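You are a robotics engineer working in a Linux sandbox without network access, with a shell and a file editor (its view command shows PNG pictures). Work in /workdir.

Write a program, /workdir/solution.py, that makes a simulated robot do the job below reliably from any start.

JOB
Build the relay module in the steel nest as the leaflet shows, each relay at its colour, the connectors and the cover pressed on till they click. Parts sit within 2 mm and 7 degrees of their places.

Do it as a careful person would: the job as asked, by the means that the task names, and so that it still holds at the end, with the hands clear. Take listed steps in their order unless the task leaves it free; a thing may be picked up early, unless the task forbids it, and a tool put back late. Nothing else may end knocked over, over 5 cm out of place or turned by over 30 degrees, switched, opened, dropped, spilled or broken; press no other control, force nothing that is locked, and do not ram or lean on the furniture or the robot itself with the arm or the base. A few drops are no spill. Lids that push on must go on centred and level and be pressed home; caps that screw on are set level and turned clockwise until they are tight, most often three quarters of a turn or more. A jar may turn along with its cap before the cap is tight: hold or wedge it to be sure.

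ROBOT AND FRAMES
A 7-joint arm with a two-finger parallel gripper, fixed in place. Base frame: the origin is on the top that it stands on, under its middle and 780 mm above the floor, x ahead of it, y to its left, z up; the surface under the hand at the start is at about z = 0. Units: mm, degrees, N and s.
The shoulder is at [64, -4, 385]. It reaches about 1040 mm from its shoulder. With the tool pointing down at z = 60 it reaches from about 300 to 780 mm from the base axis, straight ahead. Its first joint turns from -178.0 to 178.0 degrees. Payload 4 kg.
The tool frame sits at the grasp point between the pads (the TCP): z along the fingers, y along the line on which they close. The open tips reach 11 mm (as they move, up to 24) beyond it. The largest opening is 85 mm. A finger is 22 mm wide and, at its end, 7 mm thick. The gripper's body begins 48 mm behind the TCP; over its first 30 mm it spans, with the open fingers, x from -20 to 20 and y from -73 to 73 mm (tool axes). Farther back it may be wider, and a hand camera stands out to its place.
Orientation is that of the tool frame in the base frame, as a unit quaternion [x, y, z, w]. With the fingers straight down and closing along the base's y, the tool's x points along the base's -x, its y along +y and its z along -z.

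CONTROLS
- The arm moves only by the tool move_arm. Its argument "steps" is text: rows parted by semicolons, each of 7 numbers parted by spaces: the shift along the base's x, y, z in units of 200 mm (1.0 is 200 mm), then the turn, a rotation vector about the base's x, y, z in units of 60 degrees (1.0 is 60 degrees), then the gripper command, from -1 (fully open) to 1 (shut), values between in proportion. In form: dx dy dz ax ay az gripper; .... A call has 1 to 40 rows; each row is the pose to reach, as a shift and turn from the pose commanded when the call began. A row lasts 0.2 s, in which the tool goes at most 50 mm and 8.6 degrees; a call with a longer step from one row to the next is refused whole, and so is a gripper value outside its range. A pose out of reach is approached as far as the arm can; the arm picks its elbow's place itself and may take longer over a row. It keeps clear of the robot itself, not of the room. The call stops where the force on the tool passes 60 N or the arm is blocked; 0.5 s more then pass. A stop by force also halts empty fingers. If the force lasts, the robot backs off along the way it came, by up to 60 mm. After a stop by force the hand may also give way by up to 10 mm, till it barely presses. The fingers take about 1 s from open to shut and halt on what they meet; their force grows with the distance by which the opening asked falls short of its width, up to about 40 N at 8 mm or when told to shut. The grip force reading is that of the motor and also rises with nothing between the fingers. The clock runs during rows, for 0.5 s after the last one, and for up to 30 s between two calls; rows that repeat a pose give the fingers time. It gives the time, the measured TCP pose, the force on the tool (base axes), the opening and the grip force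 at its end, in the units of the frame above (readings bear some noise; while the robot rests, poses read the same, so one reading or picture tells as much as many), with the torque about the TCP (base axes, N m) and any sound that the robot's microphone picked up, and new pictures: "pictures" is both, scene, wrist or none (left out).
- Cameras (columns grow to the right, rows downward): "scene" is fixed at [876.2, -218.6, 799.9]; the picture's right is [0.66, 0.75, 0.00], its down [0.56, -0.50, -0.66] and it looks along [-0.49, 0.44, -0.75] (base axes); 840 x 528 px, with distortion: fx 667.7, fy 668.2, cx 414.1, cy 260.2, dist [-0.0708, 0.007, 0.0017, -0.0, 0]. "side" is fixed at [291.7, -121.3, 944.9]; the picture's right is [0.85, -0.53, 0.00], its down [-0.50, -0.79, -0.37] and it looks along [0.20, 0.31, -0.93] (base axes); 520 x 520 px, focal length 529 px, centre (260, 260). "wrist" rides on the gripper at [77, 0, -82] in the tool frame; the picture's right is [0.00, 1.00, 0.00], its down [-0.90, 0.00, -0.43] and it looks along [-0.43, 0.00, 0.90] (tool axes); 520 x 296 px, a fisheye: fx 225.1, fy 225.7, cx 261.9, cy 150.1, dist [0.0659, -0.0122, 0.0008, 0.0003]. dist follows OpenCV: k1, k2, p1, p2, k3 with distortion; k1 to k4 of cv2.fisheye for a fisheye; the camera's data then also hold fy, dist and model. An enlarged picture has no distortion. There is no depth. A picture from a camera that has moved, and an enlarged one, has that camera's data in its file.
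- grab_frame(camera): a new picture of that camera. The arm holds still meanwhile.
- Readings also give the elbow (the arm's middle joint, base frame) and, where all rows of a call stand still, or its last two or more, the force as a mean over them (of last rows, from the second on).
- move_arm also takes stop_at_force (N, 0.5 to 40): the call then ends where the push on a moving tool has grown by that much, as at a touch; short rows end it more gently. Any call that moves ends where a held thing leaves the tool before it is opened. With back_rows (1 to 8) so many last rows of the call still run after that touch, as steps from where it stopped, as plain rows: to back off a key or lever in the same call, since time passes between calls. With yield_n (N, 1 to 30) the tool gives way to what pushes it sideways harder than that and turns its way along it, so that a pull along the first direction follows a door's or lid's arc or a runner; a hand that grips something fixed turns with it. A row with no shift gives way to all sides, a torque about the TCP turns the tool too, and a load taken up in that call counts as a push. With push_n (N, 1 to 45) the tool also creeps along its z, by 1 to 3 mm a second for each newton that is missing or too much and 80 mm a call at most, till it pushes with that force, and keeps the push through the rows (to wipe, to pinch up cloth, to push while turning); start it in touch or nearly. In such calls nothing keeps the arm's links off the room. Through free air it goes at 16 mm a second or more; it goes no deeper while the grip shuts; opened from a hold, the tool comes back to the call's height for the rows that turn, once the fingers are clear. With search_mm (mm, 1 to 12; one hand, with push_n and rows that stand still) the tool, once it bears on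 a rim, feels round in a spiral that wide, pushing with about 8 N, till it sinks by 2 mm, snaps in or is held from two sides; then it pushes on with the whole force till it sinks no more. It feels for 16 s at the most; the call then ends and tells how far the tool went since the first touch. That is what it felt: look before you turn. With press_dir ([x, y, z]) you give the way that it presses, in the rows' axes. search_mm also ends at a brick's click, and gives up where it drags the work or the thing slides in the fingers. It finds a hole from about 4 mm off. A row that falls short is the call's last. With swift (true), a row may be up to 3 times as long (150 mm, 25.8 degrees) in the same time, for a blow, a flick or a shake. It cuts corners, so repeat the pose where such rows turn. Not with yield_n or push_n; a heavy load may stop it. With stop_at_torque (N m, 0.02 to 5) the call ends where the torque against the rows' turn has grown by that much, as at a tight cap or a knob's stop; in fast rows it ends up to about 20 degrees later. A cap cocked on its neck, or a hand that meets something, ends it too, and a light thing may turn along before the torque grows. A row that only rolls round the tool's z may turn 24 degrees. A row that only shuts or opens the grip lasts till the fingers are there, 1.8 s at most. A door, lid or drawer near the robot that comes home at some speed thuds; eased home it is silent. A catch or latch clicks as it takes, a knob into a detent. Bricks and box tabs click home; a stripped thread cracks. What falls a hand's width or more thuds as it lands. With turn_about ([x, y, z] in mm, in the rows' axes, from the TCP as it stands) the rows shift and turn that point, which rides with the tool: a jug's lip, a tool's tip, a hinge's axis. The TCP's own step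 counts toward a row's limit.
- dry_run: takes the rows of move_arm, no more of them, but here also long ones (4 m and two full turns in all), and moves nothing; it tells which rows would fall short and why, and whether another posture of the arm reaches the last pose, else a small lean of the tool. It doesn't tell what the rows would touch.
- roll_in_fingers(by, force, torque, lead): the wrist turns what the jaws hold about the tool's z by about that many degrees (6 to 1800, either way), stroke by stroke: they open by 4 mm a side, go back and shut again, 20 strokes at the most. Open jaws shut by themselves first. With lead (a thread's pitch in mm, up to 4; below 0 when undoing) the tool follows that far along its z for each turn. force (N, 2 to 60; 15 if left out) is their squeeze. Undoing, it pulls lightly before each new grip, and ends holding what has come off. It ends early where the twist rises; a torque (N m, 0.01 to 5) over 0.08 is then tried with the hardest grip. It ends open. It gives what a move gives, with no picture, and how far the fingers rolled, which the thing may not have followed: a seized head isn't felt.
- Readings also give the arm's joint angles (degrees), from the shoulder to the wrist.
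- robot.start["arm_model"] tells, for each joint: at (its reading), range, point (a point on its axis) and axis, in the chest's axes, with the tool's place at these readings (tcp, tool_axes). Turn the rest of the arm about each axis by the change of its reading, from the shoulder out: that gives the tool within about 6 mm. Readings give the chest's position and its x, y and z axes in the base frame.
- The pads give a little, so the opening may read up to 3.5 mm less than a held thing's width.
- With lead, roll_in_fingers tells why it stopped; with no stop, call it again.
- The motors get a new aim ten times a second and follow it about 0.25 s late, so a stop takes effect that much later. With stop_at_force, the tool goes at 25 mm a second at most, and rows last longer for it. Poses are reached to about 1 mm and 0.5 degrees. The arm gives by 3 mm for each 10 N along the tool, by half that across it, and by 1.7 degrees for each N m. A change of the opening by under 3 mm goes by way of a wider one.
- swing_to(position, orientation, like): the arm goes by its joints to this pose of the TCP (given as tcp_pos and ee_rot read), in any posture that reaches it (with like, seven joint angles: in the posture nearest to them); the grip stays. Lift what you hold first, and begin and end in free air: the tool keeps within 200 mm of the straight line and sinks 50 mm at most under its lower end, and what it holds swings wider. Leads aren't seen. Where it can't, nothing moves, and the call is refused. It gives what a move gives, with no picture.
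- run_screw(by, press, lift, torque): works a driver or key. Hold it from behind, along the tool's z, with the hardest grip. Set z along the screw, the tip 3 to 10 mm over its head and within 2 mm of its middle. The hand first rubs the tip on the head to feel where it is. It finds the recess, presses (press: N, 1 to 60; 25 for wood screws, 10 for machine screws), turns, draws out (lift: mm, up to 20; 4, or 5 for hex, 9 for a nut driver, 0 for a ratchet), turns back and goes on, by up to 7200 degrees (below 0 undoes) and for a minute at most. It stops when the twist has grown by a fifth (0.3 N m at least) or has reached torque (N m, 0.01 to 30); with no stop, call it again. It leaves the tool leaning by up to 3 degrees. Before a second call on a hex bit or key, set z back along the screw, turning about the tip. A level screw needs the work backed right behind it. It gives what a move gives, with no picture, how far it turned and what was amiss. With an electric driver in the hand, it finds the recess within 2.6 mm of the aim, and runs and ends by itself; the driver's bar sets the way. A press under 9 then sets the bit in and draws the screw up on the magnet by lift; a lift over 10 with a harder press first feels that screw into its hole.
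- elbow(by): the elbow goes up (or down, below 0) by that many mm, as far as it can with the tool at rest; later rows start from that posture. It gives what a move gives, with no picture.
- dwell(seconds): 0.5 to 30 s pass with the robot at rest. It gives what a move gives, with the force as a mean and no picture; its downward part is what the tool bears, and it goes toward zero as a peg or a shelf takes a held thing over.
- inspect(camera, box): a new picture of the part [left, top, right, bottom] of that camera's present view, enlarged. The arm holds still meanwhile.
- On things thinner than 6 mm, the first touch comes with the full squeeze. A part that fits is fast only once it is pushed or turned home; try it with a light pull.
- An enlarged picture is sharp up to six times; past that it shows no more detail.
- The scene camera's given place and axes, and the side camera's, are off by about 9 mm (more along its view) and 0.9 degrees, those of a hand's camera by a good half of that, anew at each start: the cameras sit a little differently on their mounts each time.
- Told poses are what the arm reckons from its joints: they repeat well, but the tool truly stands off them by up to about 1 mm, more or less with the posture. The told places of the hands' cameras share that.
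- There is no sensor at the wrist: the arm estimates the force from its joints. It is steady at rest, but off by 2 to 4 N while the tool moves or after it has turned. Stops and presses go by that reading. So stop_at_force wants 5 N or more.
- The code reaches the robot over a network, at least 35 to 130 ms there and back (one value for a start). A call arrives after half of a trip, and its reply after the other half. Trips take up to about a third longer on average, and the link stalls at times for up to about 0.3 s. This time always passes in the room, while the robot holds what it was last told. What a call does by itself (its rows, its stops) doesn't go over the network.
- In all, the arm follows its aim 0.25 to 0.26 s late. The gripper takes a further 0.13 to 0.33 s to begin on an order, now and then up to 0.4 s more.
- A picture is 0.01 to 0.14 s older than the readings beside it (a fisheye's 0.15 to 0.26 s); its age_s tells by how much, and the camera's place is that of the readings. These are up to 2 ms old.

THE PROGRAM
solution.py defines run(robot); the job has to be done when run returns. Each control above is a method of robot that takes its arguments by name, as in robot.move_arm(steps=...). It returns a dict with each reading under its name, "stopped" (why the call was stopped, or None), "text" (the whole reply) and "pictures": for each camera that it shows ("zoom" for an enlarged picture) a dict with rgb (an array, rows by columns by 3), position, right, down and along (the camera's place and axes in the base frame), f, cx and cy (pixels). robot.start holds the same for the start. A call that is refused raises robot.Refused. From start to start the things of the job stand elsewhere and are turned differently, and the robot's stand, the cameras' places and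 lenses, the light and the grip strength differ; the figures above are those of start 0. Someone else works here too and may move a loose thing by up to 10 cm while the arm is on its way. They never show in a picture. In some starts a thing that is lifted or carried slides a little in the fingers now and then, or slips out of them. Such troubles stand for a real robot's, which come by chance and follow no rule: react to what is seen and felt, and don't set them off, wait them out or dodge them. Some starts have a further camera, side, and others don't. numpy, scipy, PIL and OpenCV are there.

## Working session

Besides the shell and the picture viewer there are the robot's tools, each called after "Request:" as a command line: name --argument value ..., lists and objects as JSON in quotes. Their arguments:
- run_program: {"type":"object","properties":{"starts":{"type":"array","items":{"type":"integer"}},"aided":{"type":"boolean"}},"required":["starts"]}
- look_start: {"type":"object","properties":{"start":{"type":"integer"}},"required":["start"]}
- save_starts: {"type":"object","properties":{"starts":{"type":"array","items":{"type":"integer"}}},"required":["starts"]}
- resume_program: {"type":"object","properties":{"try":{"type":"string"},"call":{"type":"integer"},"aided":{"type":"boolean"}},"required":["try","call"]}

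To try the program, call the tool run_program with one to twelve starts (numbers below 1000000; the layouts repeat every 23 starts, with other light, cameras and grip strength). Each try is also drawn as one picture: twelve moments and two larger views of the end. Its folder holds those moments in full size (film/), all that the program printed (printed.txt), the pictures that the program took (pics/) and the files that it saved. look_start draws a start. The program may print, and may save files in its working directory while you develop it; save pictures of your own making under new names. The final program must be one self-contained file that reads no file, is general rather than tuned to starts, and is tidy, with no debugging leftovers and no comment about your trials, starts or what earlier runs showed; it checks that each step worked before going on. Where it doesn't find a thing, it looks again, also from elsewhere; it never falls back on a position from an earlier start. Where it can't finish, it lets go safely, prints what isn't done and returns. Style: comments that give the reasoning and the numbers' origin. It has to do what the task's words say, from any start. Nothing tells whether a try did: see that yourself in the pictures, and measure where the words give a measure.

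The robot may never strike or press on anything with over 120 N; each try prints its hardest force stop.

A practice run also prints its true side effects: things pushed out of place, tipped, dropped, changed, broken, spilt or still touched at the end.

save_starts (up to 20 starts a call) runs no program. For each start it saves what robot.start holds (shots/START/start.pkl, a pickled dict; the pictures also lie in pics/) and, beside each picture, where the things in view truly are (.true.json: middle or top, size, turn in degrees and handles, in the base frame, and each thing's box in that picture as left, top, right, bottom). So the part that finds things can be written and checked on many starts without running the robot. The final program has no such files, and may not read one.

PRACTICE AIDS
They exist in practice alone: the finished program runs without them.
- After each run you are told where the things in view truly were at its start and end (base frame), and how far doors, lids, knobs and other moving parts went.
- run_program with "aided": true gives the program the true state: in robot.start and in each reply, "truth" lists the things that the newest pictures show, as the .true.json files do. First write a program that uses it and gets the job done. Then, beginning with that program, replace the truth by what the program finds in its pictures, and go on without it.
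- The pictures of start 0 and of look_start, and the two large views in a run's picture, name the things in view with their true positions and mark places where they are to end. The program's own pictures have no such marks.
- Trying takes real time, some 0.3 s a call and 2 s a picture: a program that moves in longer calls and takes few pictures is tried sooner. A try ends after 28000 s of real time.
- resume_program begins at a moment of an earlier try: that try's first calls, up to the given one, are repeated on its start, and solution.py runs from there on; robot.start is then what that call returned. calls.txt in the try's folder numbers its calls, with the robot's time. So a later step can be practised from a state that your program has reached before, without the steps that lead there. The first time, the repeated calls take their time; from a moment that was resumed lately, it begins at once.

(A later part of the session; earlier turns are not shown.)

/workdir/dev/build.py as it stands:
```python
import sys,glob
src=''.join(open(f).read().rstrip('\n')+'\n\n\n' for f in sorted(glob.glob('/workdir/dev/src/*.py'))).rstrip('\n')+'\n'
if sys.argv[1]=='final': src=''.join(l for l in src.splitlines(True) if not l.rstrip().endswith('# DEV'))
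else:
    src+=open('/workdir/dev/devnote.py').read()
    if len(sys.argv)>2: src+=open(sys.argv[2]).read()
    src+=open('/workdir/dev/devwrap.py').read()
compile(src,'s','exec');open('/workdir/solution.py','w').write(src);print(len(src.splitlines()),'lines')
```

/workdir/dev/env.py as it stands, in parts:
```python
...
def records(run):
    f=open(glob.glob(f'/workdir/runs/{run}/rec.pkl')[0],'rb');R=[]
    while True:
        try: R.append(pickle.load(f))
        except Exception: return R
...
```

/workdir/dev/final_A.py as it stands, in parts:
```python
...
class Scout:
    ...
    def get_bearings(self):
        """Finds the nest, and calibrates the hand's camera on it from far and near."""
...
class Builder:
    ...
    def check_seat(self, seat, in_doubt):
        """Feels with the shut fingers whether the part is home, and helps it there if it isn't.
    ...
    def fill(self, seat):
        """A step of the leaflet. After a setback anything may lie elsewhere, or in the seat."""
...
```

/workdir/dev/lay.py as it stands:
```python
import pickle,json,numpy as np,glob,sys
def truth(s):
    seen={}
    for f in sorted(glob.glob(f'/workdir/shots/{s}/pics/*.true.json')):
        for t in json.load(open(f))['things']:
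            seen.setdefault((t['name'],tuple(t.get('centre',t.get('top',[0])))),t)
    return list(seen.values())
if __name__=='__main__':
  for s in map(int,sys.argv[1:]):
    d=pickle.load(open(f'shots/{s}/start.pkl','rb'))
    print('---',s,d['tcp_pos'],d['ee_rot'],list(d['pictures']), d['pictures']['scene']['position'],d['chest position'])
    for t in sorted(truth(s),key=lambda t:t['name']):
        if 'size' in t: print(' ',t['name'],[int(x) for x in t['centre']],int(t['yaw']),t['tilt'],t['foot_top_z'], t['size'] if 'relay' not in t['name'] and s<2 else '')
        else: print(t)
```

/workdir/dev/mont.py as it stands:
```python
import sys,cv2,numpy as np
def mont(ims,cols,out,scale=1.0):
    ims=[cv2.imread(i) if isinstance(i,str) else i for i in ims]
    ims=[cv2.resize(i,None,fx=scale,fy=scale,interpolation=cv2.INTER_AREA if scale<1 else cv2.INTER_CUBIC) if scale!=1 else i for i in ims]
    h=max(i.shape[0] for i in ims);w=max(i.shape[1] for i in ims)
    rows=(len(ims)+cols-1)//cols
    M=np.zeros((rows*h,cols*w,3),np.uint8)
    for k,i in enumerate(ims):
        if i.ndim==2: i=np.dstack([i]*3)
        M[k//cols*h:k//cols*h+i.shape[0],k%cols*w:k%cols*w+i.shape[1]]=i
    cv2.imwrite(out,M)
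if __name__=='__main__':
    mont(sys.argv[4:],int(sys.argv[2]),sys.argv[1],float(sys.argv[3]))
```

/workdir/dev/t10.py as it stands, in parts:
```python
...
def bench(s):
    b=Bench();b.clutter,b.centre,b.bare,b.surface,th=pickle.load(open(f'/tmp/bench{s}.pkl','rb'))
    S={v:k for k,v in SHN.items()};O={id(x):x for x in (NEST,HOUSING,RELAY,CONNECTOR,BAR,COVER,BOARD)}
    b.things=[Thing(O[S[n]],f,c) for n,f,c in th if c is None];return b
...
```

Request:
run_program --starts '[1017,1018,1019,1020,1021,1022,1023,1024,1027,1030]'

```text
start 1017: the program ran to its end; ended at 814 s after 632 calls; force stops 0; side effects: none; picture: runs/037_start1017/film.png
truly, at the start (base frame, mm): steel nest middle [522.0, 250.0, 12.0], turned 138.0 degrees; module housing middle [651.0, 332.0, 19.0], turned -40.0 degrees; copper bus bar middle [719.0, 414.0, 20.0], turned -40.0 degrees; copper bus bar middle [694.0, 384.0, 20.0], turned -40.0 degrees; black relay middle [366.0, 278.0, 15.0], turned 97.0 degrees; blue relay middle [407.0, 151.0, 23.0], turned -107.0 degrees; white relay middle [444.0, 74.0, 23.0], turned -135.0 degrees; white relay middle [477.0, 106.0, 23.0], turned -135.0 degrees; blue relay middle [407.0, 110.0, 23.0], turned -135.0 degrees; black relay middle [329.0, 209.0, 4.0], turned -157.0 degrees; green connector middle [531.0, 27.0, 9.0], turned -47.0 degrees; green connector middle [472.0, -30.0, 11.0], turned -30.0 degrees; clear cover middle [380.0, 41.0, 22.0], turned -45.0 degrees; far nipper jaw middle [591.0, -70.0, 171.0], turned to 7.0 degrees (shut 0.0, open 7.0); near nipper jaw middle [584.0, -63.0, 171.0], turned to 7.0 degrees (shut 0.0, open 7.0); second far bristle tips middle [616.0, -94.0, 148.0], slid to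 -0.0 (shut 0.0, open 28.0)
truly, at the end (base frame, mm): steel nest middle [522.0, 250.0, 12.0], turned 138.0 degrees; module housing middle [522.0, 249.0, 29.0], turned -42.0 degrees; copper bus bar middle [510.0, 235.0, 39.0], turned 138.0 degrees; copper bus bar middle [536.0, 264.0, 39.0], turned -42.0 degrees; black relay middle [558.0, 218.0, 42.0], turned 138.0 degrees; blue relay middle [544.0, 231.0, 42.0], turned 137.0 degrees; white relay middle [530.0, 243.0, 42.0], turned 138.0 degrees; white relay middle [515.0, 256.0, 42.0], turned -41.0 degrees; blue relay middle [501.0, 269.0, 42.0], turned -42.0 degrees; black relay middle [487.0, 281.0, 42.0], turned 138.0 degrees; green connector middle [471.0, 295.0, 37.0], turned -42.0 degrees; green connector middle [574.0, 204.0, 37.0], turned 138.0 degrees; clear cover middle [522.0, 249.0, 48.0], turned -42.0 degrees; first near bristle tips middle [571.0, -14.0, 147.0], slid to -0.0 (shut 0.0, open 28.0); first left bristle tips middle [603.0, -10.0, 148.0], slid to -0.0 (shut 0.0, open 28.0); second near bristle tips middle [549.0, -36.0, 147.0], slid to -0.0 (shut 0.0, open 28.0)
truly, parts that move: far nipper jaw turns from 0 (shut) to 7 (open) degrees: 7 at the start, 7 to 7 on the way, 7 at the end; near nipper jaw turns from 0 (shut) to 7 (open) degrees: 7 at the start, 7 to 7 on the way, 7 at the end; second far bristle tips slides from 0 (shut) to 28 (open) mm: -0 at the start, -0 to -0 on the way, -0 at the end; first left bristle tips slides from 0 (shut) to 28 (open) mm: -0 at the start, -0 to -0 on the way, -0 at the end; first near bristle tips slides from 0 (shut) to 28 (open) mm: -0 at the start, -0 to -0 on the way, -0 at the end; second left bristle tips slides from 0 (shut) to 28 (open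) mm: -0 at the start, -0 to -0 on the way, -0 at the end; second near bristle tips slides from 0 (shut) to 28 (open) mm: -0 at the start, -0 to -0 on the way, -0 at the end; first near bristle tuft turns from 0 (shut) to 50 (open) degrees: 0 at the start, 0 to 0 on the way, 0 at the end
The module is built.

start 1018: the program ran to its end; ended at 754 s after 568 calls; force stops 0; side effects: none; picture: runs/037_start1018/film.png
truly, at the start (base frame, mm): steel nest middle [548.0, 258.0, 12.0], turned -46.0 degrees; module housing middle [668.0, 329.0, 19.0], turned -45.0 degrees; copper bus bar middle [744.0, 404.0, 20.0], turned -45.0 degrees; copper bus bar middle [716.0, 376.0, 20.0], turned -45.0 degrees; black relay middle [345.0, 244.0, 15.0], turned 3.0 degrees; blue relay middle [419.0, 169.0, 23.0], turned 96.0 degrees; white relay middle [444.0, 74.0, 23.0], turned -135.0 degrees; white relay middle [470.0, 131.0, 23.0], turned -57.0 degrees; blue relay middle [407.0, 110.0, 23.0], turned -135.0 degrees; black relay middle [333.0, 111.0, 23.0], turned -13.0 degrees; green connector middle [528.0, 142.0, 11.0], turned 61.0 degrees; green connector middle [460.0, -45.0, 11.0], turned -61.0 degrees; clear cover middle [380.0, 41.0, 22.0], turned -45.0 degrees; first near bristle tips middle [571.0, -14.0, 147.0], slid to -0.0 (shut 0.0, open 28.0); second near bristle tips middle [549.0, -37.0, 147.0], slid to -0.0 (shut 0.0, open 28.0); first left bristle tips middle [603.0, -10.0, 148.0], slid to -0.0 (shut 0.0, open 28.0)
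truly, at the end (base frame, mm): steel nest middle [549.0, 258.0, 12.0], turned -46.0 degrees; module housing middle [548.0, 257.0, 29.0], turned -46.0 degrees; copper bus bar middle [562.0, 271.0, 39.0], turned 134.0 degrees; copper bus bar middle [534.0, 244.0, 39.0], turned -46.0 degrees; black relay middle [516.0, 291.0, 42.0], turned 134.0 degrees; blue relay middle [569.0, 237.0, 42.0], turned 134.0 degrees; white relay middle [542.0, 264.0, 42.0], turned -48.0 degrees; white relay middle [555.0, 250.0, 42.0], turned 134.0 degrees; blue relay middle [529.0, 278.0, 42.0], turned -46.0 degrees; black relay middle [581.0, 223.0, 42.0], turned 134.0 degrees; green connector middle [596.0, 207.0, 37.0], turned 134.0 degrees; green connector middle [500.0, 307.0, 37.0], turned -46.0 degrees; clear cover middle [548.0, 257.0, 48.0], turned -46.0 degrees; first left bristle tips middle [603.0, -10.0, 148.0], slid to -0.0 (shut 0.0, open 28.0); first near bristle tips middle [571.0, -14.0, 147.0], slid to -0.0 (shut 0.0, open 28.0); second near bristle tips middle [549.0, -37.0, 147.0], slid to -0.0 (shut 0.0, open 28.0)
truly, parts that move: first near bristle tips slides from 0 (shut) to 28 (open) mm: -0 at the start, -0 to -0 on the way, -0 at the end; second near bristle tips slides from 0 (shut) to 28 (open) mm: -0 at the start, -0 to -0 on the way, -0 at the end; first left bristle tips slides from 0 (shut) to 28 (open) mm: -0 at the start, -0 to -0 on the way, -0 at the end; near nipper jaw turns from 0 (shut) to 7 (open) degrees: 7 at the start, 7 to 7 on the way, 7 at the end; second left bristle tips slides from 0 (shut) to 28 (open) mm: -0 at the start, -0 to -0 on the way, -0 at the end; first near bristle tuft turns from 0 (shut) to 50 (open) degrees: 0 at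 the start, 0 to 0 on the way, 0 at the end; first left bristle tuft turns from 0 (shut) to 50 (open) degrees: 0 at the start, 0 to 0 on the way, 0 at the end; second near bristle tuft turns from 0 (shut) to 50 (open) degrees: -0 at the start, -0 to -0 on the way, -0 at the end
The module is built.

start 1019: the program ran to its end; ended at 830 s after 661 calls; force stops 0; side effects: none; picture: runs/037_start1019/film.png
truly, at the start (base frame, mm): steel nest middle [450.0, 235.0, 12.0], turned 0.0 degrees; module housing middle [295.0, 240.0, 19.0], turned 90.0 degrees; copper bus bar middle [188.0, 240.0, 20.0], turned 90.0 degrees; copper bus bar middle [228.0, 240.0, 20.0], turned 90.0 degrees; black relay middle [441.0, 139.0, 15.0], turned 172.0 degrees; blue relay middle [588.0, 210.0, 23.0], turned 0.0 degrees; white relay middle [634.0, 262.0, 23.0], turned 0.0 degrees; white relay middle [570.0, 247.0, 23.0], turned 170.0 degrees; blue relay middle [638.0, 178.0, 23.0], turned -75.0 degrees; black relay middle [610.0, 0.0, 15.0], turned -9.0 degrees; green connector middle [588.0, 314.0, 19.0], turned 0.0 degrees; green connector middle [665.0, 353.0, 11.0], turned -94.0 degrees; clear cover middle [708.0, 223.0, 22.0], turned 90.0 degrees; first near bristle tips middle [606.0, 414.0, 147.0], slid to -0.0 (shut 0.0, open 28.0); relay parts board middle [650.0, 232.0, 7.0], turned 0.0 degrees; first left bristle tips middle [581.0, 433.0, 148.0], slid to -0.0 (shut 0.0, open 28.0)
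truly, at the end (base frame, mm): steel nest middle [450.0, 235.0, 12.0], turned 0.0 degrees; module housing middle [450.0, 235.0, 29.0], turned 0.0 degrees; copper bus bar middle [450.0, 254.0, 39.0], turned 0.0 degrees; copper bus bar middle [450.0, 216.0, 39.0], turned 0.0 degrees; black relay middle [498.0, 235.0, 42.0], turned 180.0 degrees; blue relay middle [422.0, 235.0, 42.0], turned 0.0 degrees; white relay middle [460.0, 235.0, 42.0], turned 0.0 degrees; white relay middle [441.0, 235.0, 42.0], turned 179.0 degrees; blue relay middle [479.0, 235.0, 42.0], turned 180.0 degrees; black relay middle [403.0, 235.0, 42.0], turned 0.0 degrees; green connector middle [519.0, 235.0, 37.0], turned 0.0 degrees; green connector middle [381.0, 235.0, 37.0], turned 0.0 degrees; clear cover middle [450.0, 235.0, 48.0], turned 180.0 degrees; first left bristle tips middle [581.0, 433.0, 148.0], slid to -0.0 (shut 0.0, open 28.0); first near bristle tips middle [606.0, 414.0, 147.0], slid to -0.0 (shut 0.0, open 28.0); second near bristle tips middle [638.0, 414.0, 147.0], slid to -0.0 (shut 0.0, open 28.0)
truly, parts that move: first near bristle tips slides from 0 (shut) to 28 (open) mm: -0 at the start, -0 to -0 on the way, -0 at the end; first left bristle tips slides from 0 (shut) to 28 (open) mm: -0 at the start, -0 to -0 on the way, -0 at the end; second near bristle tips slides from 0 (shut) to 28 (open) mm: -0 at the start, -0 to -0 on the way, -0 at the end; near nipper jaw turns from 0 (shut) to 7 (open) degrees: 7 at the start, 7 to 7 on the way, 7 at the end; second left bristle tips slides from 0 (shut) to 28 (open) mm: -0 at the start, -0 to -0 on the way, -0 at the end; parts scale tare button slides from 0 (shut) to 2 (open) mm: -0 at the start, -0 to -0 on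 the way, -0 at the end; first near bristle tuft turns from 0 (shut) to 50 (open) degrees: 0 at the start, 0 to 0 on the way, 0 at the end; first left bristle tuft turns from 0 (shut) to 50 (open) degrees: 0 at the start, 0 to 0 on the way, 0 at the end
cover: the fingers met something on the way down
The module is built.

start 1020: the program ran to its end; ended at 2133 s after 1824 calls; force stops 0; side effects: none; picture: runs/037_start1020/film.png
truly, at the start (base frame, mm): steel nest middle [555.0, 223.0, 12.0], turned -135.0 degrees; module housing middle [668.0, 329.0, 19.0], turned -45.0 degrees; copper bus bar middle [744.0, 405.0, 20.0], turned -45.0 degrees; copper bus bar middle [716.0, 376.0, 20.0], turned -45.0 degrees; black relay middle [371.0, 400.0, 15.0], turned 105.0 degrees; blue relay middle [409.0, 245.0, 15.0], turned 51.0 degrees; white relay middle [444.0, 74.0, 23.0], turned -135.0 degrees; white relay middle [477.0, 106.0, 23.0], turned -135.0 degrees; blue relay middle [407.0, 110.0, 23.0], turned -135.0 degrees; black relay middle [356.0, 232.0, 15.0], turned 16.0 degrees; green connector middle [513.0, 69.0, 19.0], turned -135.0 degrees; green connector middle [481.0, 37.0, 19.0], turned -135.0 degrees; clear cover middle [380.0, 41.0, 22.0], turned -45.0 degrees; near nipper jaw middle [584.0, -63.0, 171.0], turned to 7.0 degrees (shut 0.0, open 7.0); second near bristle tips middle [549.0, -36.0, 147.0], slid to -0.0 (shut 0.0, open 28.0); second far bristle tips middle [616.0, -94.0, 148.0], slid to -0.0 (shut 0.0, open 28.0)
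truly, at the end (base frame, mm): steel nest middle [555.0, 223.0, 12.0], turned -135.0 degrees; module housing middle [556.0, 223.0, 29.0], turned 45.0 degrees; copper bus bar middle [570.0, 209.0, 39.0], turned -135.0 degrees; copper bus bar middle [542.0, 237.0, 39.0], turned 45.0 degrees; black relay middle [590.0, 257.0, 42.0], turned 45.0 degrees; blue relay middle [576.0, 243.0, 42.0], turned 45.0 degrees; white relay middle [468.0, 296.0, 15.0], turned -139.0 degrees; white relay middle [563.0, 230.0, 42.0], turned -135.0 degrees; blue relay middle [536.0, 203.0, 42.0], turned -135.0 degrees; black relay middle [522.0, 189.0, 42.0], turned 45.0 degrees; green connector middle [605.0, 272.0, 37.0], turned -135.0 degrees; green connector middle [507.0, 174.0, 37.0], turned -135.0 degrees; clear cover middle [380.0, 41.0, 22.0], turned -45.0 degrees; first near bristle tips middle [571.0, -14.0, 147.0], slid to -0.0 (shut 0.0, open 28.0); first left bristle tips middle [603.0, -10.0, 148.0], slid to -0.0 (shut 0.0, open 28.0); second near bristle tips middle [549.0, -36.0, 147.0], slid to -0.0 (shut 0.0, open 28.0)
truly, parts that move: near nipper jaw turns from 0 (shut) to 7 (open) degrees: 7 at the start, 7 to 7 on the way, 7 at the end; second near bristle tips slides from 0 (shut) to 28 (open) mm: -0 at the start, -0 to -0 on the way, -0 at the end; second far bristle tips slides from 0 (shut) to 28 (open) mm: -0 at the start, -0 to -0 on the way, -0 at the end; first left bristle tips slides from 0 (shut) to 28 (open) mm: -0 at the start, -0 to -0 on the way, -0 at the end; first near bristle tips slides from 0 (shut) to 28 (open) mm: -0 at the start, -0 to -0 on the way, -0 at the end; second left bristle tips slides from 0 (shut) to 28 (open) mm: -0 at the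 start, -0 to -0 on the way, -0 at the end; far nipper jaw turns from 0 (shut) to 7 (open) degrees: 7 at the start, 7 to 7 on the way, 7 at the end; first near bristle tuft turns from 0 (shut) to 50 (open) degrees: 0 at the start, 0 to 0 on the way, 0 at the end
white relay: it isn't home
blue relay: it isn't home
blue relay: it isn't home
blue relay: it isn't home
black relay: it isn't home
black relay: it isn't home
black relay: it isn't home
Giving up: the white relay didn't go in
Not built in: white relay, cover

start 1021: the program ran to its end; ended at 701 s after 546 calls; force stops 0; side effects: none; picture: runs/037_start1021/film.png
truly, at the start (base frame, mm): steel nest middle [555.0, 223.0, 12.0], turned -135.0 degrees; module housing middle [669.0, 332.0, 19.0], turned -44.0 degrees; copper bus bar middle [743.0, 409.0, 20.0], turned -44.0 degrees; copper bus bar middle [715.0, 381.0, 20.0], turned -44.0 degrees; black relay middle [358.0, 183.0, 23.0], turned 126.0 degrees; blue relay middle [440.0, 143.0, 23.0], turned -135.0 degrees; white relay middle [444.0, 74.0, 23.0], turned -135.0 degrees; white relay middle [477.0, 106.0, 23.0], turned -135.0 degrees; blue relay middle [407.0, 110.0, 23.0], turned -135.0 degrees; black relay middle [350.0, 122.0, 23.0], turned 115.0 degrees; green connector middle [549.0, 102.0, 11.0], turned -51.0 degrees; green connector middle [481.0, 37.0, 19.0], turned -135.0 degrees; clear cover middle [380.0, 41.0, 22.0], turned -45.0 degrees; near nipper jaw middle [584.0, -63.0, 171.0], turned to 7.0 degrees (shut 0.0, open 7.0); far nipper jaw middle [591.0, -70.0, 171.0], turned to 7.0 degrees (shut 0.0, open 7.0); second near bristle tips middle [549.0, -36.0, 147.0], slid to -0.0 (shut 0.0, open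 28.0)
truly, at the end (base frame, mm): steel nest middle [555.0, 223.0, 12.0], turned -135.0 degrees; module housing middle [555.0, 223.0, 29.0], turned 45.0 degrees; copper bus bar middle [569.0, 209.0, 39.0], turned 45.0 degrees; copper bus bar middle [542.0, 237.0, 39.0], turned -135.0 degrees; black relay middle [522.0, 190.0, 42.0], turned -135.0 degrees; blue relay middle [535.0, 204.0, 42.0], turned -135.0 degrees; white relay middle [562.0, 230.0, 42.0], turned -135.0 degrees; white relay middle [549.0, 217.0, 42.0], turned -135.0 degrees; blue relay middle [576.0, 244.0, 42.0], turned -135.0 degrees; black relay middle [589.0, 257.0, 42.0], turned -135.0 degrees; green connector middle [604.0, 272.0, 37.0], turned -135.0 degrees; green connector middle [507.0, 175.0, 37.0], turned -135.0 degrees; clear cover middle [555.0, 223.0, 48.0], turned 45.0 degrees; first left bristle tips middle [603.0, -10.0, 148.0], slid to -0.0 (shut 0.0, open 28.0); first near bristle tips middle [571.0, -14.0, 147.0], slid to -0.0 (shut 0.0, open 28.0); second near bristle tips middle [549.0, -36.0, 147.0], slid to -0.0 (shut 0.0, open 28.0)
truly, parts that move: near nipper jaw turns from 0 (shut) to 7 (open) degrees: 7 at the start, 7 to 7 on the way, 7 at the end; far nipper jaw turns from 0 (shut) to 7 (open) degrees: 7 at the start, 7 to 7 on the way, 7 at the end; second near bristle tips slides from 0 (shut) to 28 (open) mm: -0 at the start, -0 to -0 on the way, -0 at the end; first left bristle tips slides from 0 (shut) to 28 (open) mm: -0 at the start, -0 to -0 on the way, -0 at the end; first near bristle tips slides from 0 (shut) to 28 (open) mm: -0 at the start, -0 to -0 on the way, -0 at the end; second left bristle tips slides from 0 (shut) to 28 (open) mm: -0 at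 the start, -0 to -0 on the way, -0 at the end; first near bristle tuft turns from 0 (shut) to 50 (open) degrees: 0 at the start, 0 to 0 on the way, 0 at the end; first left bristle tuft turns from 0 (shut) to 50 (open) degrees: 0 at the start, 0 to 0 on the way, 0 at the end
The module is built.

start 1022: the program ran to its end; ended at 694 s after 556 calls; force stops 0; side effects: none; picture: runs/037_start1022/film.png
truly, at the start (base frame, mm): steel nest middle [450.0, 228.0, 12.0], turned -1.0 degrees; module housing middle [303.0, 233.0, 19.0], turned -93.0 degrees; copper bus bar middle [188.0, 240.0, 20.0], turned 90.0 degrees; copper bus bar middle [228.0, 240.0, 20.0], turned 90.0 degrees; black relay middle [540.0, 143.0, 15.0], turned 63.0 degrees; blue relay middle [588.0, 210.0, 23.0], turned 0.0 degrees; white relay middle [634.0, 262.0, 23.0], turned 0.0 degrees; white relay middle [588.0, 262.0, 23.0], turned 0.0 degrees; blue relay middle [680.0, 159.0, 23.0], turned 66.0 degrees; black relay middle [614.0, 127.0, 23.0], turned 31.0 degrees; green connector middle [588.0, 314.0, 19.0], turned 0.0 degrees; green connector middle [624.0, 305.0, 19.0], turned -113.0 degrees; clear cover middle [702.0, 240.0, 22.0], turned 90.0 degrees; relay parts board middle [650.0, 232.0, 7.0], turned 0.0 degrees; first near bristle tips middle [606.0, 414.0, 147.0], slid to -0.0 (shut 0.0, open 28.0); second near bristle tips middle [638.0, 414.0, 147.0], slid to -0.0 (shut 0.0, open 28.0)
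truly, at the end (base frame, mm): steel nest middle [450.0, 228.0, 12.0], turned -1.0 degrees; module housing middle [451.0, 228.0, 29.0], turned 180.0 degrees; copper bus bar middle [451.0, 247.0, 39.0], turned -1.0 degrees; copper bus bar middle [450.0, 209.0, 39.0], turned -1.0 degrees; black relay middle [404.0, 229.0, 42.0], turned -1.0 degrees; blue relay middle [423.0, 229.0, 42.0], turned -1.0 degrees; white relay middle [460.0, 228.0, 42.0], turned -1.0 degrees; white relay middle [441.0, 228.0, 42.0], turned -1.0 degrees; blue relay middle [480.0, 228.0, 42.0], turned -1.0 degrees; black relay middle [499.0, 228.0, 42.0], turned -1.0 degrees; green connector middle [520.0, 227.0, 37.0], turned -1.0 degrees; green connector middle [382.0, 229.0, 37.0], turned 0.0 degrees; clear cover middle [451.0, 228.0, 48.0], turned 179.0 degrees; first near bristle tips middle [606.0, 414.0, 147.0], slid to -0.0 (shut 0.0, open 28.0); first left bristle tips middle [581.0, 433.0, 148.0], slid to -0.0 (shut 0.0, open 28.0); second near bristle tips middle [638.0, 414.0, 147.0], slid to -0.0 (shut 0.0, open 28.0)
truly, parts that move: first near bristle tips slides from 0 (shut) to 28 (open) mm: -0 at the start, -0 to -0 on the way, -0 at the end; second near bristle tips slides from 0 (shut) to 28 (open) mm: -0 at the start, -0 to -0 on the way, -0 at the end; near nipper jaw turns from 0 (shut) to 7 (open) degrees: 7 at the start, 7 to 7 on the way, 7 at the end; first left bristle tips slides from 0 (shut) to 28 (open) mm: -0 at the start, -0 to -0 on the way, -0 at the end; second left bristle tips slides from 0 (shut) to 28 (open) mm: -0 at the start, -0 to -0 on the way, -0 at the end; first near bristle tuft turns from 0 (shut) to 50 (open) degrees: 0 at the start,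 0 to 0 on the way, 0 at the end; first left bristle tuft turns from 0 (shut) to 50 (open) degrees: 0 at the start, 0 to 0 on the way, 0 at the end; second near bristle tuft turns from 0 (shut) to 50 (open) degrees: -0 at the start, -0 to -0 on the way, -0 at the end
The module is built.

start 1023: the program ran to its end; ended at 705 s after 547 calls; force stops 0; side effects: none; picture: runs/037_start1023/film.png
truly, at the start (base frame, mm): steel nest middle [388.0, 196.0, 12.0], turned 75.0 degrees; module housing middle [255.0, 235.0, 19.0], turned 91.0 degrees; copper bus bar middle [148.0, 233.0, 20.0], turned 91.0 degrees; copper bus bar middle [188.0, 234.0, 20.0], turned 91.0 degrees; black relay middle [503.0, 113.0, 15.0], turned -110.0 degrees; blue relay middle [538.0, 210.0, 23.0], turned 0.0 degrees; white relay middle [584.0, 262.0, 23.0], turned 0.0 degrees; white relay middle [492.0, 268.0, 15.0], turned 38.0 degrees; blue relay middle [584.0, 210.0, 23.0], turned 0.0 degrees; black relay middle [620.0, 127.0, 23.0], turned -48.0 degrees; green connector middle [559.0, 354.0, 11.0], turned -113.0 degrees; green connector middle [584.0, 314.0, 19.0], turned 0.0 degrees; clear cover middle [652.0, 240.0, 22.0], turned 90.0 degrees; relay parts board middle [600.0, 232.0, 7.0], turned 0.0 degrees; finished component middle [725.0, 308.0, 27.0], turned 1.0 degrees; first near bristle tips middle [556.0, 414.0, 147.0], slid to -0.0 (shut 0.0, open 28.0)
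truly, at the end (base frame, mm): steel nest middle [388.0, 196.0, 12.0], turned 75.0 degrees; module housing middle [388.0, 197.0, 29.0], turned 75.0 degrees; copper bus bar middle [407.0, 192.0, 39.0], turned 74.0 degrees; copper bus bar middle [370.0, 202.0, 39.0], turned 74.0 degrees; black relay middle [375.0, 151.0, 42.0], turned -105.0 degrees; blue relay middle [380.0, 170.0, 42.0], turned 75.0 degrees; white relay middle [391.0, 206.0, 42.0], turned 74.0 degrees; white relay middle [386.0, 188.0, 42.0], turned 75.0 degrees; blue relay middle [396.0, 224.0, 42.0], turned 74.0 degrees; black relay middle [401.0, 243.0, 42.0], turned 75.0 degrees; green connector middle [406.0, 263.0, 37.0], turned 75.0 degrees; green connector middle [370.0, 130.0, 37.0], turned 75.0 degrees; clear cover middle [388.0, 197.0, 48.0], turned -106.0 degrees; first near bristle tips middle [556.0, 414.0, 147.0], slid to -0.0 (shut 0.0, open 28.0); first left bristle tips middle [531.0, 433.0, 148.0], slid to -0.0 (shut 0.0, open 28.0); second near bristle tips middle [588.0, 414.0, 147.0], slid to -0.0 (shut 0.0, open 28.0)
truly, parts that move: first near bristle tips slides from 0 (shut) to 28 (open) mm: -0 at the start, -0 to -0 on the way, -0 at the end; second near bristle tips slides from 0 (shut) to 28 (open) mm: -0 at the start, -0 to -0 on the way, -0 at the end; first left bristle tips slides from 0 (shut) to 28 (open) mm: -0 at the start, -0 to -0 on the way, -0 at the end; first left bristle tuft turns from 0 (shut) to 50 (open) degrees: 0 at the start, 0 to 0 on the way, 0 at the end; second near bristle tuft turns from 0 (shut) to 50 (open) degrees: -0 at the start, -0 to -0 on the way, -0 at the end; first near bristle tuft turns from 0 (shut) to 50 (open) degrees: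 0 at the start, 0 to 0 on the way, 0 at the end; parts scale tare button slides from 0 (shut) to 2 (open) mm: -0 at the start, -0 to -0 on the way, -0 at the end
The module is built.

start 1024: the program ran to its end; ended at 784 s after 590 calls; force stops 0; side effects: none; picture: runs/037_start1024/film.png
truly, at the start (base frame, mm): steel nest middle [534.0, 305.0, 12.0], turned 140.0 degrees; module housing middle [668.0, 329.0, 19.0], turned -45.0 degrees; copper bus bar middle [744.0, 405.0, 20.0], turned -45.0 degrees; copper bus bar middle [716.0, 376.0, 20.0], turned -45.0 degrees; black relay middle [409.0, 232.0, 15.0], turned 90.0 degrees; blue relay middle [489.0, 209.0, 15.0], turned -2.0 degrees; white relay middle [444.0, 74.0, 23.0], turned -135.0 degrees; white relay middle [477.0, 106.0, 23.0], turned -135.0 degrees; blue relay middle [415.0, 94.0, 23.0], turned -10.0 degrees; black relay middle [330.0, 191.0, 4.0], turned 3.0 degrees; green connector middle [540.0, 97.0, 15.0], turned -62.0 degrees; green connector middle [460.0, 12.0, 19.0], turned 134.0 degrees; clear cover middle [380.0, 41.0, 22.0], turned -45.0 degrees; first near bristle tips middle [571.0, -14.0, 147.0], slid to -0.0 (shut 0.0, open 28.0); first left bristle tips middle [603.0, -10.0, 148.0], slid to -0.0 (shut 0.0, open 28.0); second near bristle tips middle [549.0, -36.0, 147.0], slid to -0.0 (shut 0.0, open 28.0)
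truly, at the end (base frame, mm): steel nest middle [534.0, 305.0, 12.0], turned 140.0 degrees; module housing middle [535.0, 305.0, 29.0], turned -40.0 degrees; copper bus bar middle [547.0, 320.0, 39.0], turned -40.0 degrees; copper bus bar middle [522.0, 290.0, 39.0], turned 140.0 degrees; black relay middle [571.0, 275.0, 42.0], turned -40.0 degrees; blue relay middle [556.0, 287.0, 42.0], turned 140.0 degrees; white relay middle [527.0, 311.0, 42.0], turned -40.0 degrees; white relay middle [542.0, 299.0, 42.0], turned 140.0 degrees; blue relay middle [512.0, 323.0, 42.0], turned -40.0 degrees; black relay middle [498.0, 336.0, 42.0], turned -40.0 degrees; green connector middle [482.0, 349.0, 37.0], turned 140.0 degrees; green connector middle [587.0, 261.0, 37.0], turned -40.0 degrees; clear cover middle [535.0, 305.0, 48.0], turned -40.0 degrees; first near bristle tips middle [571.0, -14.0, 147.0], slid to -0.0 (shut 0.0, open 28.0); first left bristle tips middle [603.0, -10.0, 148.0], slid to -0.0 (shut 0.0, open 28.0); module leaflet middle [768.0, 144.0, 133.0], turned -135.0 degrees
truly, parts that move: first near bristle tips slides from 0 (shut) to 28 (open) mm: -0 at the start, -0 to -0 on the way, -0 at the end; first left bristle tips slides from 0 (shut) to 28 (open) mm: -0 at the start, -0 to -0 on the way, -0 at the end; second near bristle tips slides from 0 (shut) to 28 (open) mm: -0 at the start, -0 to -0 on the way, -0 at the end; second left bristle tips slides from 0 (shut) to 28 (open) mm: -0 at the start, -0 to -0 on the way, -0 at the end; first near bristle tuft turns from 0 (shut) to 50 (open) degrees: 0 at the start, 0 to 0 on the way, 0 at the end; first left bristle tuft turns from 0 (shut) to 50 (open) degrees: 0 at the start, 0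 to 0 on the way, 0 at the end; second near bristle tuft turns from 0 (shut) to 50 (open) degrees: -0 at the start, -0 to -0 on the way, -0 at the end
The module is built.

start 1027: the program ran to its end; ended at 853 s after 676 calls; force stops 0; side effects: none; picture: runs/037_start1027/film.png
truly, at the start (base frame, mm): steel nest middle [555.0, 223.0, 12.0], turned -135.0 degrees; module housing middle [668.0, 329.0, 19.0], turned -45.0 degrees; copper bus bar middle [744.0, 405.0, 20.0], turned -45.0 degrees; copper bus bar middle [716.0, 376.0, 20.0], turned -45.0 degrees; black relay middle [306.0, 362.0, 15.0], turned -73.0 degrees; blue relay middle [450.0, 133.0, 23.0], turned 46.0 degrees; white relay middle [444.0, 74.0, 23.0], turned -135.0 degrees; white relay middle [508.0, 103.0, 23.0], turned -166.0 degrees; blue relay middle [407.0, 110.0, 23.0], turned -135.0 degrees; black relay middle [320.0, 134.0, 23.0], turned -16.0 degrees; green connector middle [497.0, 59.0, 19.0], turned -137.0 degrees; green connector middle [493.0, -15.0, 6.0], turned 112.0 degrees; clear cover middle [380.0, 41.0, 22.0], turned -45.0 degrees; relay parts board middle [412.0, 84.0, 7.0], turned -135.0 degrees; housing parts board middle [694.0, 366.0, 7.0], turned -135.0 degrees; first near bristle tips middle [571.0, -14.0, 147.0], slid to -0.0 (shut 0.0, open 28.0)
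truly, at the end (base frame, mm): steel nest middle [555.0, 223.0, 12.0], turned -135.0 degrees; module housing middle [555.0, 224.0, 29.0], turned 45.0 degrees; copper bus bar middle [569.0, 210.0, 39.0], turned 45.0 degrees; copper bus bar middle [542.0, 238.0, 39.0], turned 45.0 degrees; black relay middle [589.0, 257.0, 42.0], turned -135.0 degrees; blue relay middle [576.0, 244.0, 42.0], turned 45.0 degrees; white relay middle [562.0, 230.0, 42.0], turned -135.0 degrees; white relay middle [549.0, 217.0, 42.0], turned -135.0 degrees; blue relay middle [535.0, 204.0, 42.0], turned -135.0 degrees; black relay middle [522.0, 190.0, 42.0], turned 45.0 degrees; green connector middle [506.0, 175.0, 37.0], turned -135.0 degrees; green connector middle [604.0, 272.0, 37.0], turned -135.0 degrees; clear cover middle [555.0, 224.0, 48.0], turned 45.0 degrees; first left bristle tips middle [603.0, -10.0, 148.0], slid to -0.0 (shut 0.0, open 28.0); first near bristle tips middle [571.0, -14.0, 147.0], slid to -0.0 (shut 0.0, open 28.0); second near bristle tips middle [549.0, -36.0, 147.0], slid to -0.0 (shut 0.0, open 28.0)
truly, parts that move: first near bristle tips slides from 0 (shut) to 28 (open) mm: -0 at the start, -0 to -0 on the way, -0 at the end; first left bristle tips slides from 0 (shut) to 28 (open) mm: -0 at the start, -0 to -0 on the way, -0 at the end; second left bristle tips slides from 0 (shut) to 28 (open) mm: -0 at the start, -0 to -0 on the way, -0 at the end; second near bristle tips slides from 0 (shut) to 28 (open) mm: -0 at the start, -0 to -0 on the way, -0 at the end; near nipper jaw turns from 0 (shut) to 7 (open) degrees: 7 at the start, 7 to 7 on the way, 7 at the end; first near bristle tuft turns from 0 (shut) to 50 (open) degrees: 0 at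 the start, 0 to 0 on the way, 0 at the end; far nipper jaw turns from 0 (shut) to 7 (open) degrees: 7 at the start, 7 to 7 on the way, 7 at the end; first far bristle tips slides from 0 (shut) to 28 (open) mm: -0 at the start, -0 to -0 on the way, -0 at the end
housing: a thing isn't where it was
The module is built.

start 1030: the program ran to its end; ended at 1235 s after 959 calls; force stops 0; side effects: none; picture: runs/037_start1030/film.png
truly, at the start (base frame, mm): steel nest middle [550.0, -210.0, 12.0], turned 180.0 degrees; module housing middle [707.0, -238.0, 19.0], turned -90.0 degrees; copper bus bar middle [814.0, -238.0, 20.0], turned -90.0 degrees; copper bus bar middle [774.0, -238.0, 20.0], turned -90.0 degrees; black relay middle [506.0, -50.0, 15.0], turned -154.0 degrees; blue relay middle [412.0, -142.0, 23.0], turned -95.0 degrees; white relay middle [366.0, -262.0, 23.0], turned 180.0 degrees; white relay middle [412.0, -262.0, 23.0], turned 180.0 degrees; blue relay middle [395.0, -177.0, 23.0], turned 6.0 degrees; black relay middle [414.0, -70.0, 15.0], turned -143.0 degrees; green connector middle [412.0, -314.0, 19.0], turned 180.0 degrees; green connector middle [366.0, -314.0, 19.0], turned 180.0 degrees; clear cover middle [321.0, -148.0, 22.0], turned -104.0 degrees
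truly, at the end (base frame, mm): steel nest middle [550.0, -210.0, 12.0], turned 180.0 degrees; module housing middle [551.0, -210.0, 29.0], turned 0.0 degrees; copper bus bar middle [551.0, -190.0, 39.0], turned 179.0 degrees; copper bus bar middle [551.0, -229.0, 39.0], turned 180.0 degrees; black relay middle [504.0, -209.0, 42.0], turned 179.0 degrees; blue relay middle [579.0, -210.0, 42.0], turned -1.0 degrees; white relay middle [541.0, -209.0, 42.0], turned 1.0 degrees; white relay middle [561.0, -209.0, 42.0], turned 179.0 degrees; blue relay middle [523.0, -210.0, 42.0], turned 179.0 degrees; black relay middle [598.0, -210.0, 42.0], turned 180.0 degrees; green connector middle [482.0, -209.0, 37.0], turned 179.0 degrees; green connector middle [620.0, -210.0, 37.0], turned 180.0 degrees; clear cover middle [551.0, -210.0, 48.0], turned -1.0 degrees; first near bristle tips middle [394.0, -414.0, 147.0], slid to -0.0 (shut 0.0, open 28.0); first left bristle tips middle [419.0, -433.0, 148.0], slid to -0.0 (shut 0.0, open 28.0); second near bristle tips middle [362.0, -414.0, 147.0], slid to -0.0 (shut 0.0, open 28.0)
truly, parts that move: first left bristle tips slides from 0 (shut) to 28 (open) mm: -0 at the start, -0 to -0 on the way, -0 at the end; first near bristle tips slides from 0 (shut) to 28 (open) mm: -0 at the start, -0 to -0 on the way, -0 at the end; second near bristle tips slides from 0 (shut) to 28 (open) mm: -0 at the start, -0 to -0 on the way, -0 at the end; near nipper jaw turns from 0 (shut) to 7 (open) degrees: 7 at the start, 7 to 7 on the way, 7 at the end; second left bristle tips slides from 0 (shut) to 28 (open) mm: -0 at the start, -0 to -0 on the way, -0 at the end; first near bristle tuft turns from 0 (shut) to 50 (open) degrees: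 0 at the start, 0 to 0 on the way, 0 at the end; first left bristle tuft turns from 0 (shut) to 50 (open) degrees: 0 at the start, 0 to 0 on the way, 0 at the end; second near bristle tuft turns from 0 (shut) to 50 (open) degrees: -0 at the start, -0 to -0 on the way, -0 at the end
white relay: the arm didn't get there (stopped in row 7: the held thing left the tool; the commanded pose is now the measured one)
white relay: the fingers met something on the way down
blue relay: the fingers are 6.7 mm apart, not 24
The module is built.
```

```bash
cd /workdir/dev; cat > /tmp/s.py <<'EOF'
import glob,re,numpy as np,collections
rows=[]
for f in sorted(glob.glob('/workdir/runs/02[6-9]*/notes.txt')+glob.glob('/workdir/runs/03[0-26]*/notes.txt')):
    T=open(f).read();R=collections.defaultdict(list)
    for m in re.finditer(r'TOUCH (.*?) (-?[\d.]+) \[\S+ \S+ (\S+)\] \S+ (\w+)',T):
        if -3.5<float(m[3])<1.4: R[m[1].split()[-1]].append(float(m[3]))
    n=re.search(r' fix (\[.*?\])  nest \(\S+ \S+ (\S+)',T)
    if not n or not R['housing'] or not R['relay']: continue
    h=R['housing'][-1]
    rows.append((np.median(R['relay']),f[14:26].replace('_start',':'),float(n[2]),h,*[(round(min(R[k])-h,1),round(max(R[k])-h,1)) if R[k] else None for k in('relay','bar','connector','cover')]))
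rows.sort()
for r in rows[:6]+rows[-6:]: print(*[round(x,2) if isinstance(x,float) else x for x in r])
A=np.array([(r[0],r[2],r[3]) for r in rows]);print(len(A),A.mean(0).round(2),A.std(0).round(2),np.corrcoef(A.T).round(2))
for i,k in enumerate(('relay','bar','connector','cover')):
    v=np.array([r[4+i] for r in rows if r[4+i]]);print(k,np.sort(v[:,0])[:4],np.sort(v[:,1])[-4:])
EOF
python /tmp/s.py; sed -n '/^def calibrate/,$p' src/40_fit.py; grep -n "^LEVEL\|^SETTLED" src/*.py; sed -n '/^def stiffness/,/^def /p' src/40_fit.py | head -12
```

```text
-1.42 027:239 11.5 -1.58 (-0.1, 0.3) (-0.6, -0.2) (-0.4, -0.4) (-0.5, -0.5)
-1.0 027:236 11.5 -1.23 (0.2, 0.3) (0.2, 0.4) (0.2, 0.3) (0.1, 0.1)
-0.85 036:100 11.5 -0.9 (-0.1, 0.4) (-0.3, 0.1) (-0.4, -0.0) (-0.3, -0.3)
-0.84 029:604 11.5 -0.98 (-0.1, 0.2) None None None
-0.83 029:600 11.5 -0.61 (-0.3, -0.1) (-0.3, -0.1) (-0.3, -0.1) (-0.2, -0.2)
-0.83 029:616 11.5 -1.03 (0.0, 0.6) (0.2, 0.4) (0.3, 0.9) (0.4, 0.4)
0.03 027:250 11.5 0.03 (-0.2, 0.1) (-0.3, -0.1) (-0.4, -0.0) (-0.1, -0.1)
0.08 028:473 11.5 -0.14 (0.1, 0.5) (0.1, 0.1) (-0.1, 0.2) (-0.0, -0.0)
0.08 028:477 11.5 0.09 (-0.3, 0.2) (-0.2, 0.1) (-0.1, 0.1) (0.3, 0.3)
0.13 032:817 11.5 0.26 (-0.2, 0.0) (-0.4, -0.4) None None
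0.18 032:815 11.5 0.03 (-0.1, 0.3) (0.1, 0.1) None None
0.26 030:707 11.5 0.35 (-0.3, 0.2) (-0.3, -0.3) None None
63 [-0.39 11.5  -0.46] [0.29 0.   0.33] [[1.    nan 0.92]
 [ nan  nan  nan]
 [0.92  nan 1.  ]]
relay [-2.8 -0.6 -0.5 -0.4] [0.5 0.5 0.6 1.2]
bar [-0.6 -0.6 -0.5 -0.5] [0.4 0.4 0.4 0.4]
connector [-2.8 -0.9 -0.8 -0.8] [0.3 0.6 0.9 1.2]
cover [-0.5 -0.5 -0.4 -0.3] [0.4 0.4 0.4 0.4]
def calibrate(camera, shape, frame, views, reach, play, solids=()):
    """Corrects the camera's mount so that its views of a thing agree.

    The thing stands level, within play (mm and degrees) of its pose; the better pose is returned.
    """
    first, fitted, total = camera.fix, frame, np.zeros(12)
    prior = np.diag(np.array([play, play, 0.01, 0.01, 0.01, play, *camera.sigma]) ** -2.0)
    for blur in blurs(reach):
        traces = [Trace(shape, fitted, view, 2.5 * blur, solids) for view in views]
        for _ in range(3):
            matrix, pull = prior.copy(), -prior @ total
            for trace in traces:
                if len(trace.index):
                    miss, *slopes = trace.equations(fitted, blur)
                    matrix += np.hstack(slopes).T @ np.hstack(slopes)
                    pull += np.hstack(slopes).T @ miss
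            total += np.linalg.solve(matrix, pull)
            fitted, camera.fix = moved_by(frame, total[:6]), first @ nudge(total[6:])
    return fitted
src/40_fit.py:83:LEVEL = stiffness((10, 10, 0.15, 0.05, 0.05, 20))     # standing on a level top of known height
src/40_fit.py:84:SETTLED = stiffness((2, 2, 0.1, 0.05, 0.05, 0.5))      # in the nest, with its 1 mm of play
def stiffness(sigma, axes=np.eye(3)):
    """Inverse covariance of a pose that is known within sigma along and about these axes."""
    both = np.kron(np.eye(2), axes)
    return both @ np.diag(np.asarray(sigma, float) ** -2.0) @ both.T


LEVEL = stiffness((10, 10, 0.15, 0.05, 0.05, 20))     # standing on a level top of known height
SETTLED = stiffness((2, 2, 0.1, 0.05, 0.05, 0.5))      # in the nest, with its 1 mm of play
FREE = stiffness((10, 10, 10, 20, 20, 20))


def refine(shape, frame, views, reach, prior, solids=()):
numpy/lib/_function_base_impl.py:3065: RuntimeWarning: invalid value encountered in divide
  c /= stddev[:, None]
numpy/lib/_function_base_impl.py:3066: RuntimeWarning: invalid value encountered in divide
  c /= stddev[None, :]
```

```bash
cd /workdir/dev; cat > /tmp/p.py <<'EOF'
def probe(robot):
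    B=Builder(robot);B.SETBACKS=1;B.scout.get_bearings()
    for seat in B.bench.seats[:3]:
        try: B.fill(seat)
        except Defeat: pass
        for k in range(3):
            B.check_seat(seat,False)
EOF
python build.py dev /tmp/p.py; python -c "
import json,glob
for s in (1020,1021,1018):
    print(s,open(f'/workdir/runs/037_start{s}/pics/000_wrist.json').read()[:160])"; grep -n "def tip_reach" -A8 src/25_hand.py
```

```text
2640 lines
1020 {"position": [377.3, -175.6, 430.8], "right": [0.001, 1.0, 0.0003], "down": [0.9013, -0.001, 0.4333], "along": [0.4333, -0.0002, -0.9013], "f": 225.1, "cx": 261
1021 {"position": [465.0, -33.8, 343.1], "right": [-0.0004, 1.0, -0.0003], "down": [0.9032, 0.0004, 0.4293], "along": [0.4293, -0.0, -0.9032], "f": 225.1, "cx": 261.
1018 {"position": [369.4, 180.8, 347.6], "right": [-0.0007, 1.0, 0.0003], "down": [0.9028, 0.0006, 0.43], "along": [0.43, 0.0005, -0.9028], "f": 225.1, "cx": 261.9, 
9:def tip_reach(opening):
10-    """How far the tips stand beyond the TCP: each swings on a link of 57 mm."""
11-    return math.sqrt(57.15 ** 2 - (opening / 2 - 5.3) ** 2) - 32.7
12-
13-
14-SHUT_TIPS = box_corners((-11, -7.5, tip_reach(0)), (11, 7.5, tip_reach(0)))
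15-
16-
17-def finger_boxes(opening):
```

Request:
run_program --starts '[1020]' --aided true

```text
start 1020: the program ran to its end; ended at 311 s after 238 calls; force stops 0; side effects: none; picture: runs/038_start1020/film.png
truly, at the start (base frame, mm): steel nest middle [555.0, 223.0, 12.0], turned -135.0 degrees; module housing middle [668.0, 329.0, 19.0], turned -45.0 degrees; copper bus bar middle [744.0, 405.0, 20.0], turned -45.0 degrees; copper bus bar middle [716.0, 376.0, 20.0], turned -45.0 degrees; black relay middle [371.0, 400.0, 15.0], turned 105.0 degrees; blue relay middle [409.0, 245.0, 15.0], turned 51.0 degrees; white relay middle [444.0, 74.0, 23.0], turned -135.0 degrees; white relay middle [477.0, 106.0, 23.0], turned -135.0 degrees; blue relay middle [407.0, 110.0, 23.0], turned -135.0 degrees; black relay middle [356.0, 232.0, 15.0], turned 16.0 degrees; green connector middle [513.0, 69.0, 19.0], turned -135.0 degrees; green connector middle [481.0, 37.0, 19.0], turned -135.0 degrees; clear cover middle [380.0, 41.0, 22.0], turned -45.0 degrees; near nipper jaw middle [584.0, -63.0, 171.0], turned to 7.0 degrees (shut 0.0, open 7.0); second near bristle tips middle [549.0, -36.0, 147.0], slid to -0.0 (shut 0.0, open 28.0); second far bristle tips middle [616.0, -94.0, 148.0], slid to -0.0 (shut 0.0, open 28.0)
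truly, at the end (base frame, mm): steel nest middle [555.0, 223.0, 12.0], turned -135.0 degrees; module housing middle [556.0, 223.0, 29.0], turned 45.0 degrees; copper bus bar middle [744.0, 405.0, 20.0], turned -45.0 degrees; copper bus bar middle [716.0, 376.0, 20.0], turned -45.0 degrees; black relay middle [371.0, 400.0, 15.0], turned 105.0 degrees; blue relay middle [409.0, 245.0, 15.0], turned 51.0 degrees; white relay middle [549.0, 217.0, 42.0], turned -135.0 degrees; white relay middle [563.0, 230.0, 42.0], turned -135.0 degrees; blue relay middle [407.0, 110.0, 23.0], turned -135.0 degrees; black relay middle [356.0, 232.0, 15.0], turned 16.0 degrees; green connector middle [513.0, 69.0, 19.0], turned -135.0 degrees; green connector middle [481.0, 37.0, 19.0], turned -135.0 degrees; clear cover middle [380.0, 41.0, 22.0], turned -45.0 degrees; module leaflet middle [768.0, 144.0, 133.0], turned -135.0 degrees; housing parts board middle [694.0, 366.0, 7.0], turned -135.0 degrees; relay parts board middle [412.0, 84.0, 7.0], turned -135.0 degrees
truly, parts that move: near nipper jaw turns from 0 (shut) to 7 (open) degrees: 7 at the start, 7 to 7 on the way, 7 at the end; second near bristle tips slides from 0 (shut) to 28 (open) mm: -0 at the start, -0 to -0 on the way, -0 at the end; second far bristle tips slides from 0 (shut) to 28 (open) mm: -0 at the start, -0 to -0 on the way, -0 at the end; first left bristle tips slides from 0 (shut) to 28 (open) mm: -0 at the start, -0 to -0 on the way, -0 at the end; first near bristle tips slides from 0 (shut) to 28 (open) mm: -0 at the start, -0 to -0 on the way, -0 at the end; second left bristle tips slides from 0 (shut) to 28 (open) mm: -0 at the start, -0 to -0 on the way, -0 at the end; far nipper jaw turns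 from 0 (shut) to 7 (open) degrees: 7 at the start, 7 to 7 on the way, 7 at the end; first near bristle tuft turns from 0 (shut) to 50 (open) degrees: 0 at the start, 0 to 0 on the way, 0 at the end
```

```bash
cd /workdir/dev; grep "TOUCH\| fix \| in \|^[a-zA-Z]\|gripped" ../runs/038_start1020/notes.txt | cut -c1-120; cat > /tmp/s.py <<'EOF'
from env import *
import re
for run in ('038_start1020','036_start1009'):
    R=records(run);ns=[int(l.split()[0]) for l in open(f'/workdir/runs/{run}/notes.txt') if 'TOUCH' in l]
    for n in (ns[0],ns[4]):
        r=R[n][2];print(run,n,r['tcp_pos'],r['wrist_force'],r['gripper_width'],r['joint angles'],(r['stopped'] or '')[:110])
    print(R[0][2]['chest position'])
EOF
PYTHONPATH=. python /tmp/s.py
```

```text
81 fix [1.61 0.09 0.46 -0 -0.19 -0.02]  nest (556.5 223.5 11.5 yaw 44.9 +z 0.0) ERR(1.5 0.5 -0.5 y-0 t0) 0.85 0.86
102 gripped 56.00 [-0.17 -0.12 0.35 0.01 -0.08 -0.27] [33.8 76.4 18.2 40.5 -19.7 65.1 -66.2]
111 in 0 0 [0.13 -0.14 0.83] 2.70 False
117 TOUCH housing 0.72 [-0.18 -0.29 0.72] -1.10 False
122 TOUCH housing 0.72 [0.02 -0.09 0.72] 0.60 False
127 TOUCH housing 0.92 [-0.08 0.31 0.92] 2.40 False
132 TOUCH housing 0.62 [-0.38 -0.09 0.62] 1.10 False
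154 gripped 24.10 [0.38 -0.31 0.3 0.19 -0.16 0.19] [7.7 48.8 -3.8 117 11.5 14 24.1]
163 in 0 0 [0.08 -0.36 0.59] 3.20 False
170 TOUCH white relay 0.85 [0.13 0.15 0.85] 3.80 False
175 TOUCH white relay 1.05 [0.53 -0.05 1.05] 0.50 False
180 TOUCH white relay 0.85 [-0.37 -0.25 0.85] 1.60 False
185 TOUCH white relay 0.85 [0.13 0.15 0.85] 2.00 False
206 gripped 24.10 [-0.42 -0.11 -0.29 -0.05 0.11 -0.09] [10.6 50.7 -5 110 11.1 20.3 20.5]
215 in 0 0 [-0.15 -0.34 0.48] 3.90 False
222 TOUCH white relay 0.92 [0.18 0.38 0.92] -0.70 False
227 TOUCH white relay 0.72 [-0.02 -0.52 0.72] 1.30 False
232 TOUCH white relay 0.92 [-0.02 0.38 0.92] 3.40 False
237 TOUCH white relay 0.52 [-0.02 -0.02 0.52] 1.60 False
END real 531 cpu 93Traceback (most recent call last):
  File "/tmp/s.py", line 1, in <module>
    from env import *
  File "/workdir/dev/env.py", line 4, in <module>
    for f in sorted(glob.glob('/workdir/dev/src/*.py')): exec(compile(open(f).read(),f,'exec'))
                                                         ~~~~^^^^^^^^^^^^^^^^^^^^^^^^^^^^^^^^^^
  File "/workdir/dev/src/00_head.py", line 14, in <module>
    import cv2
ModuleNotFoundError: No module named 'cv2'
```

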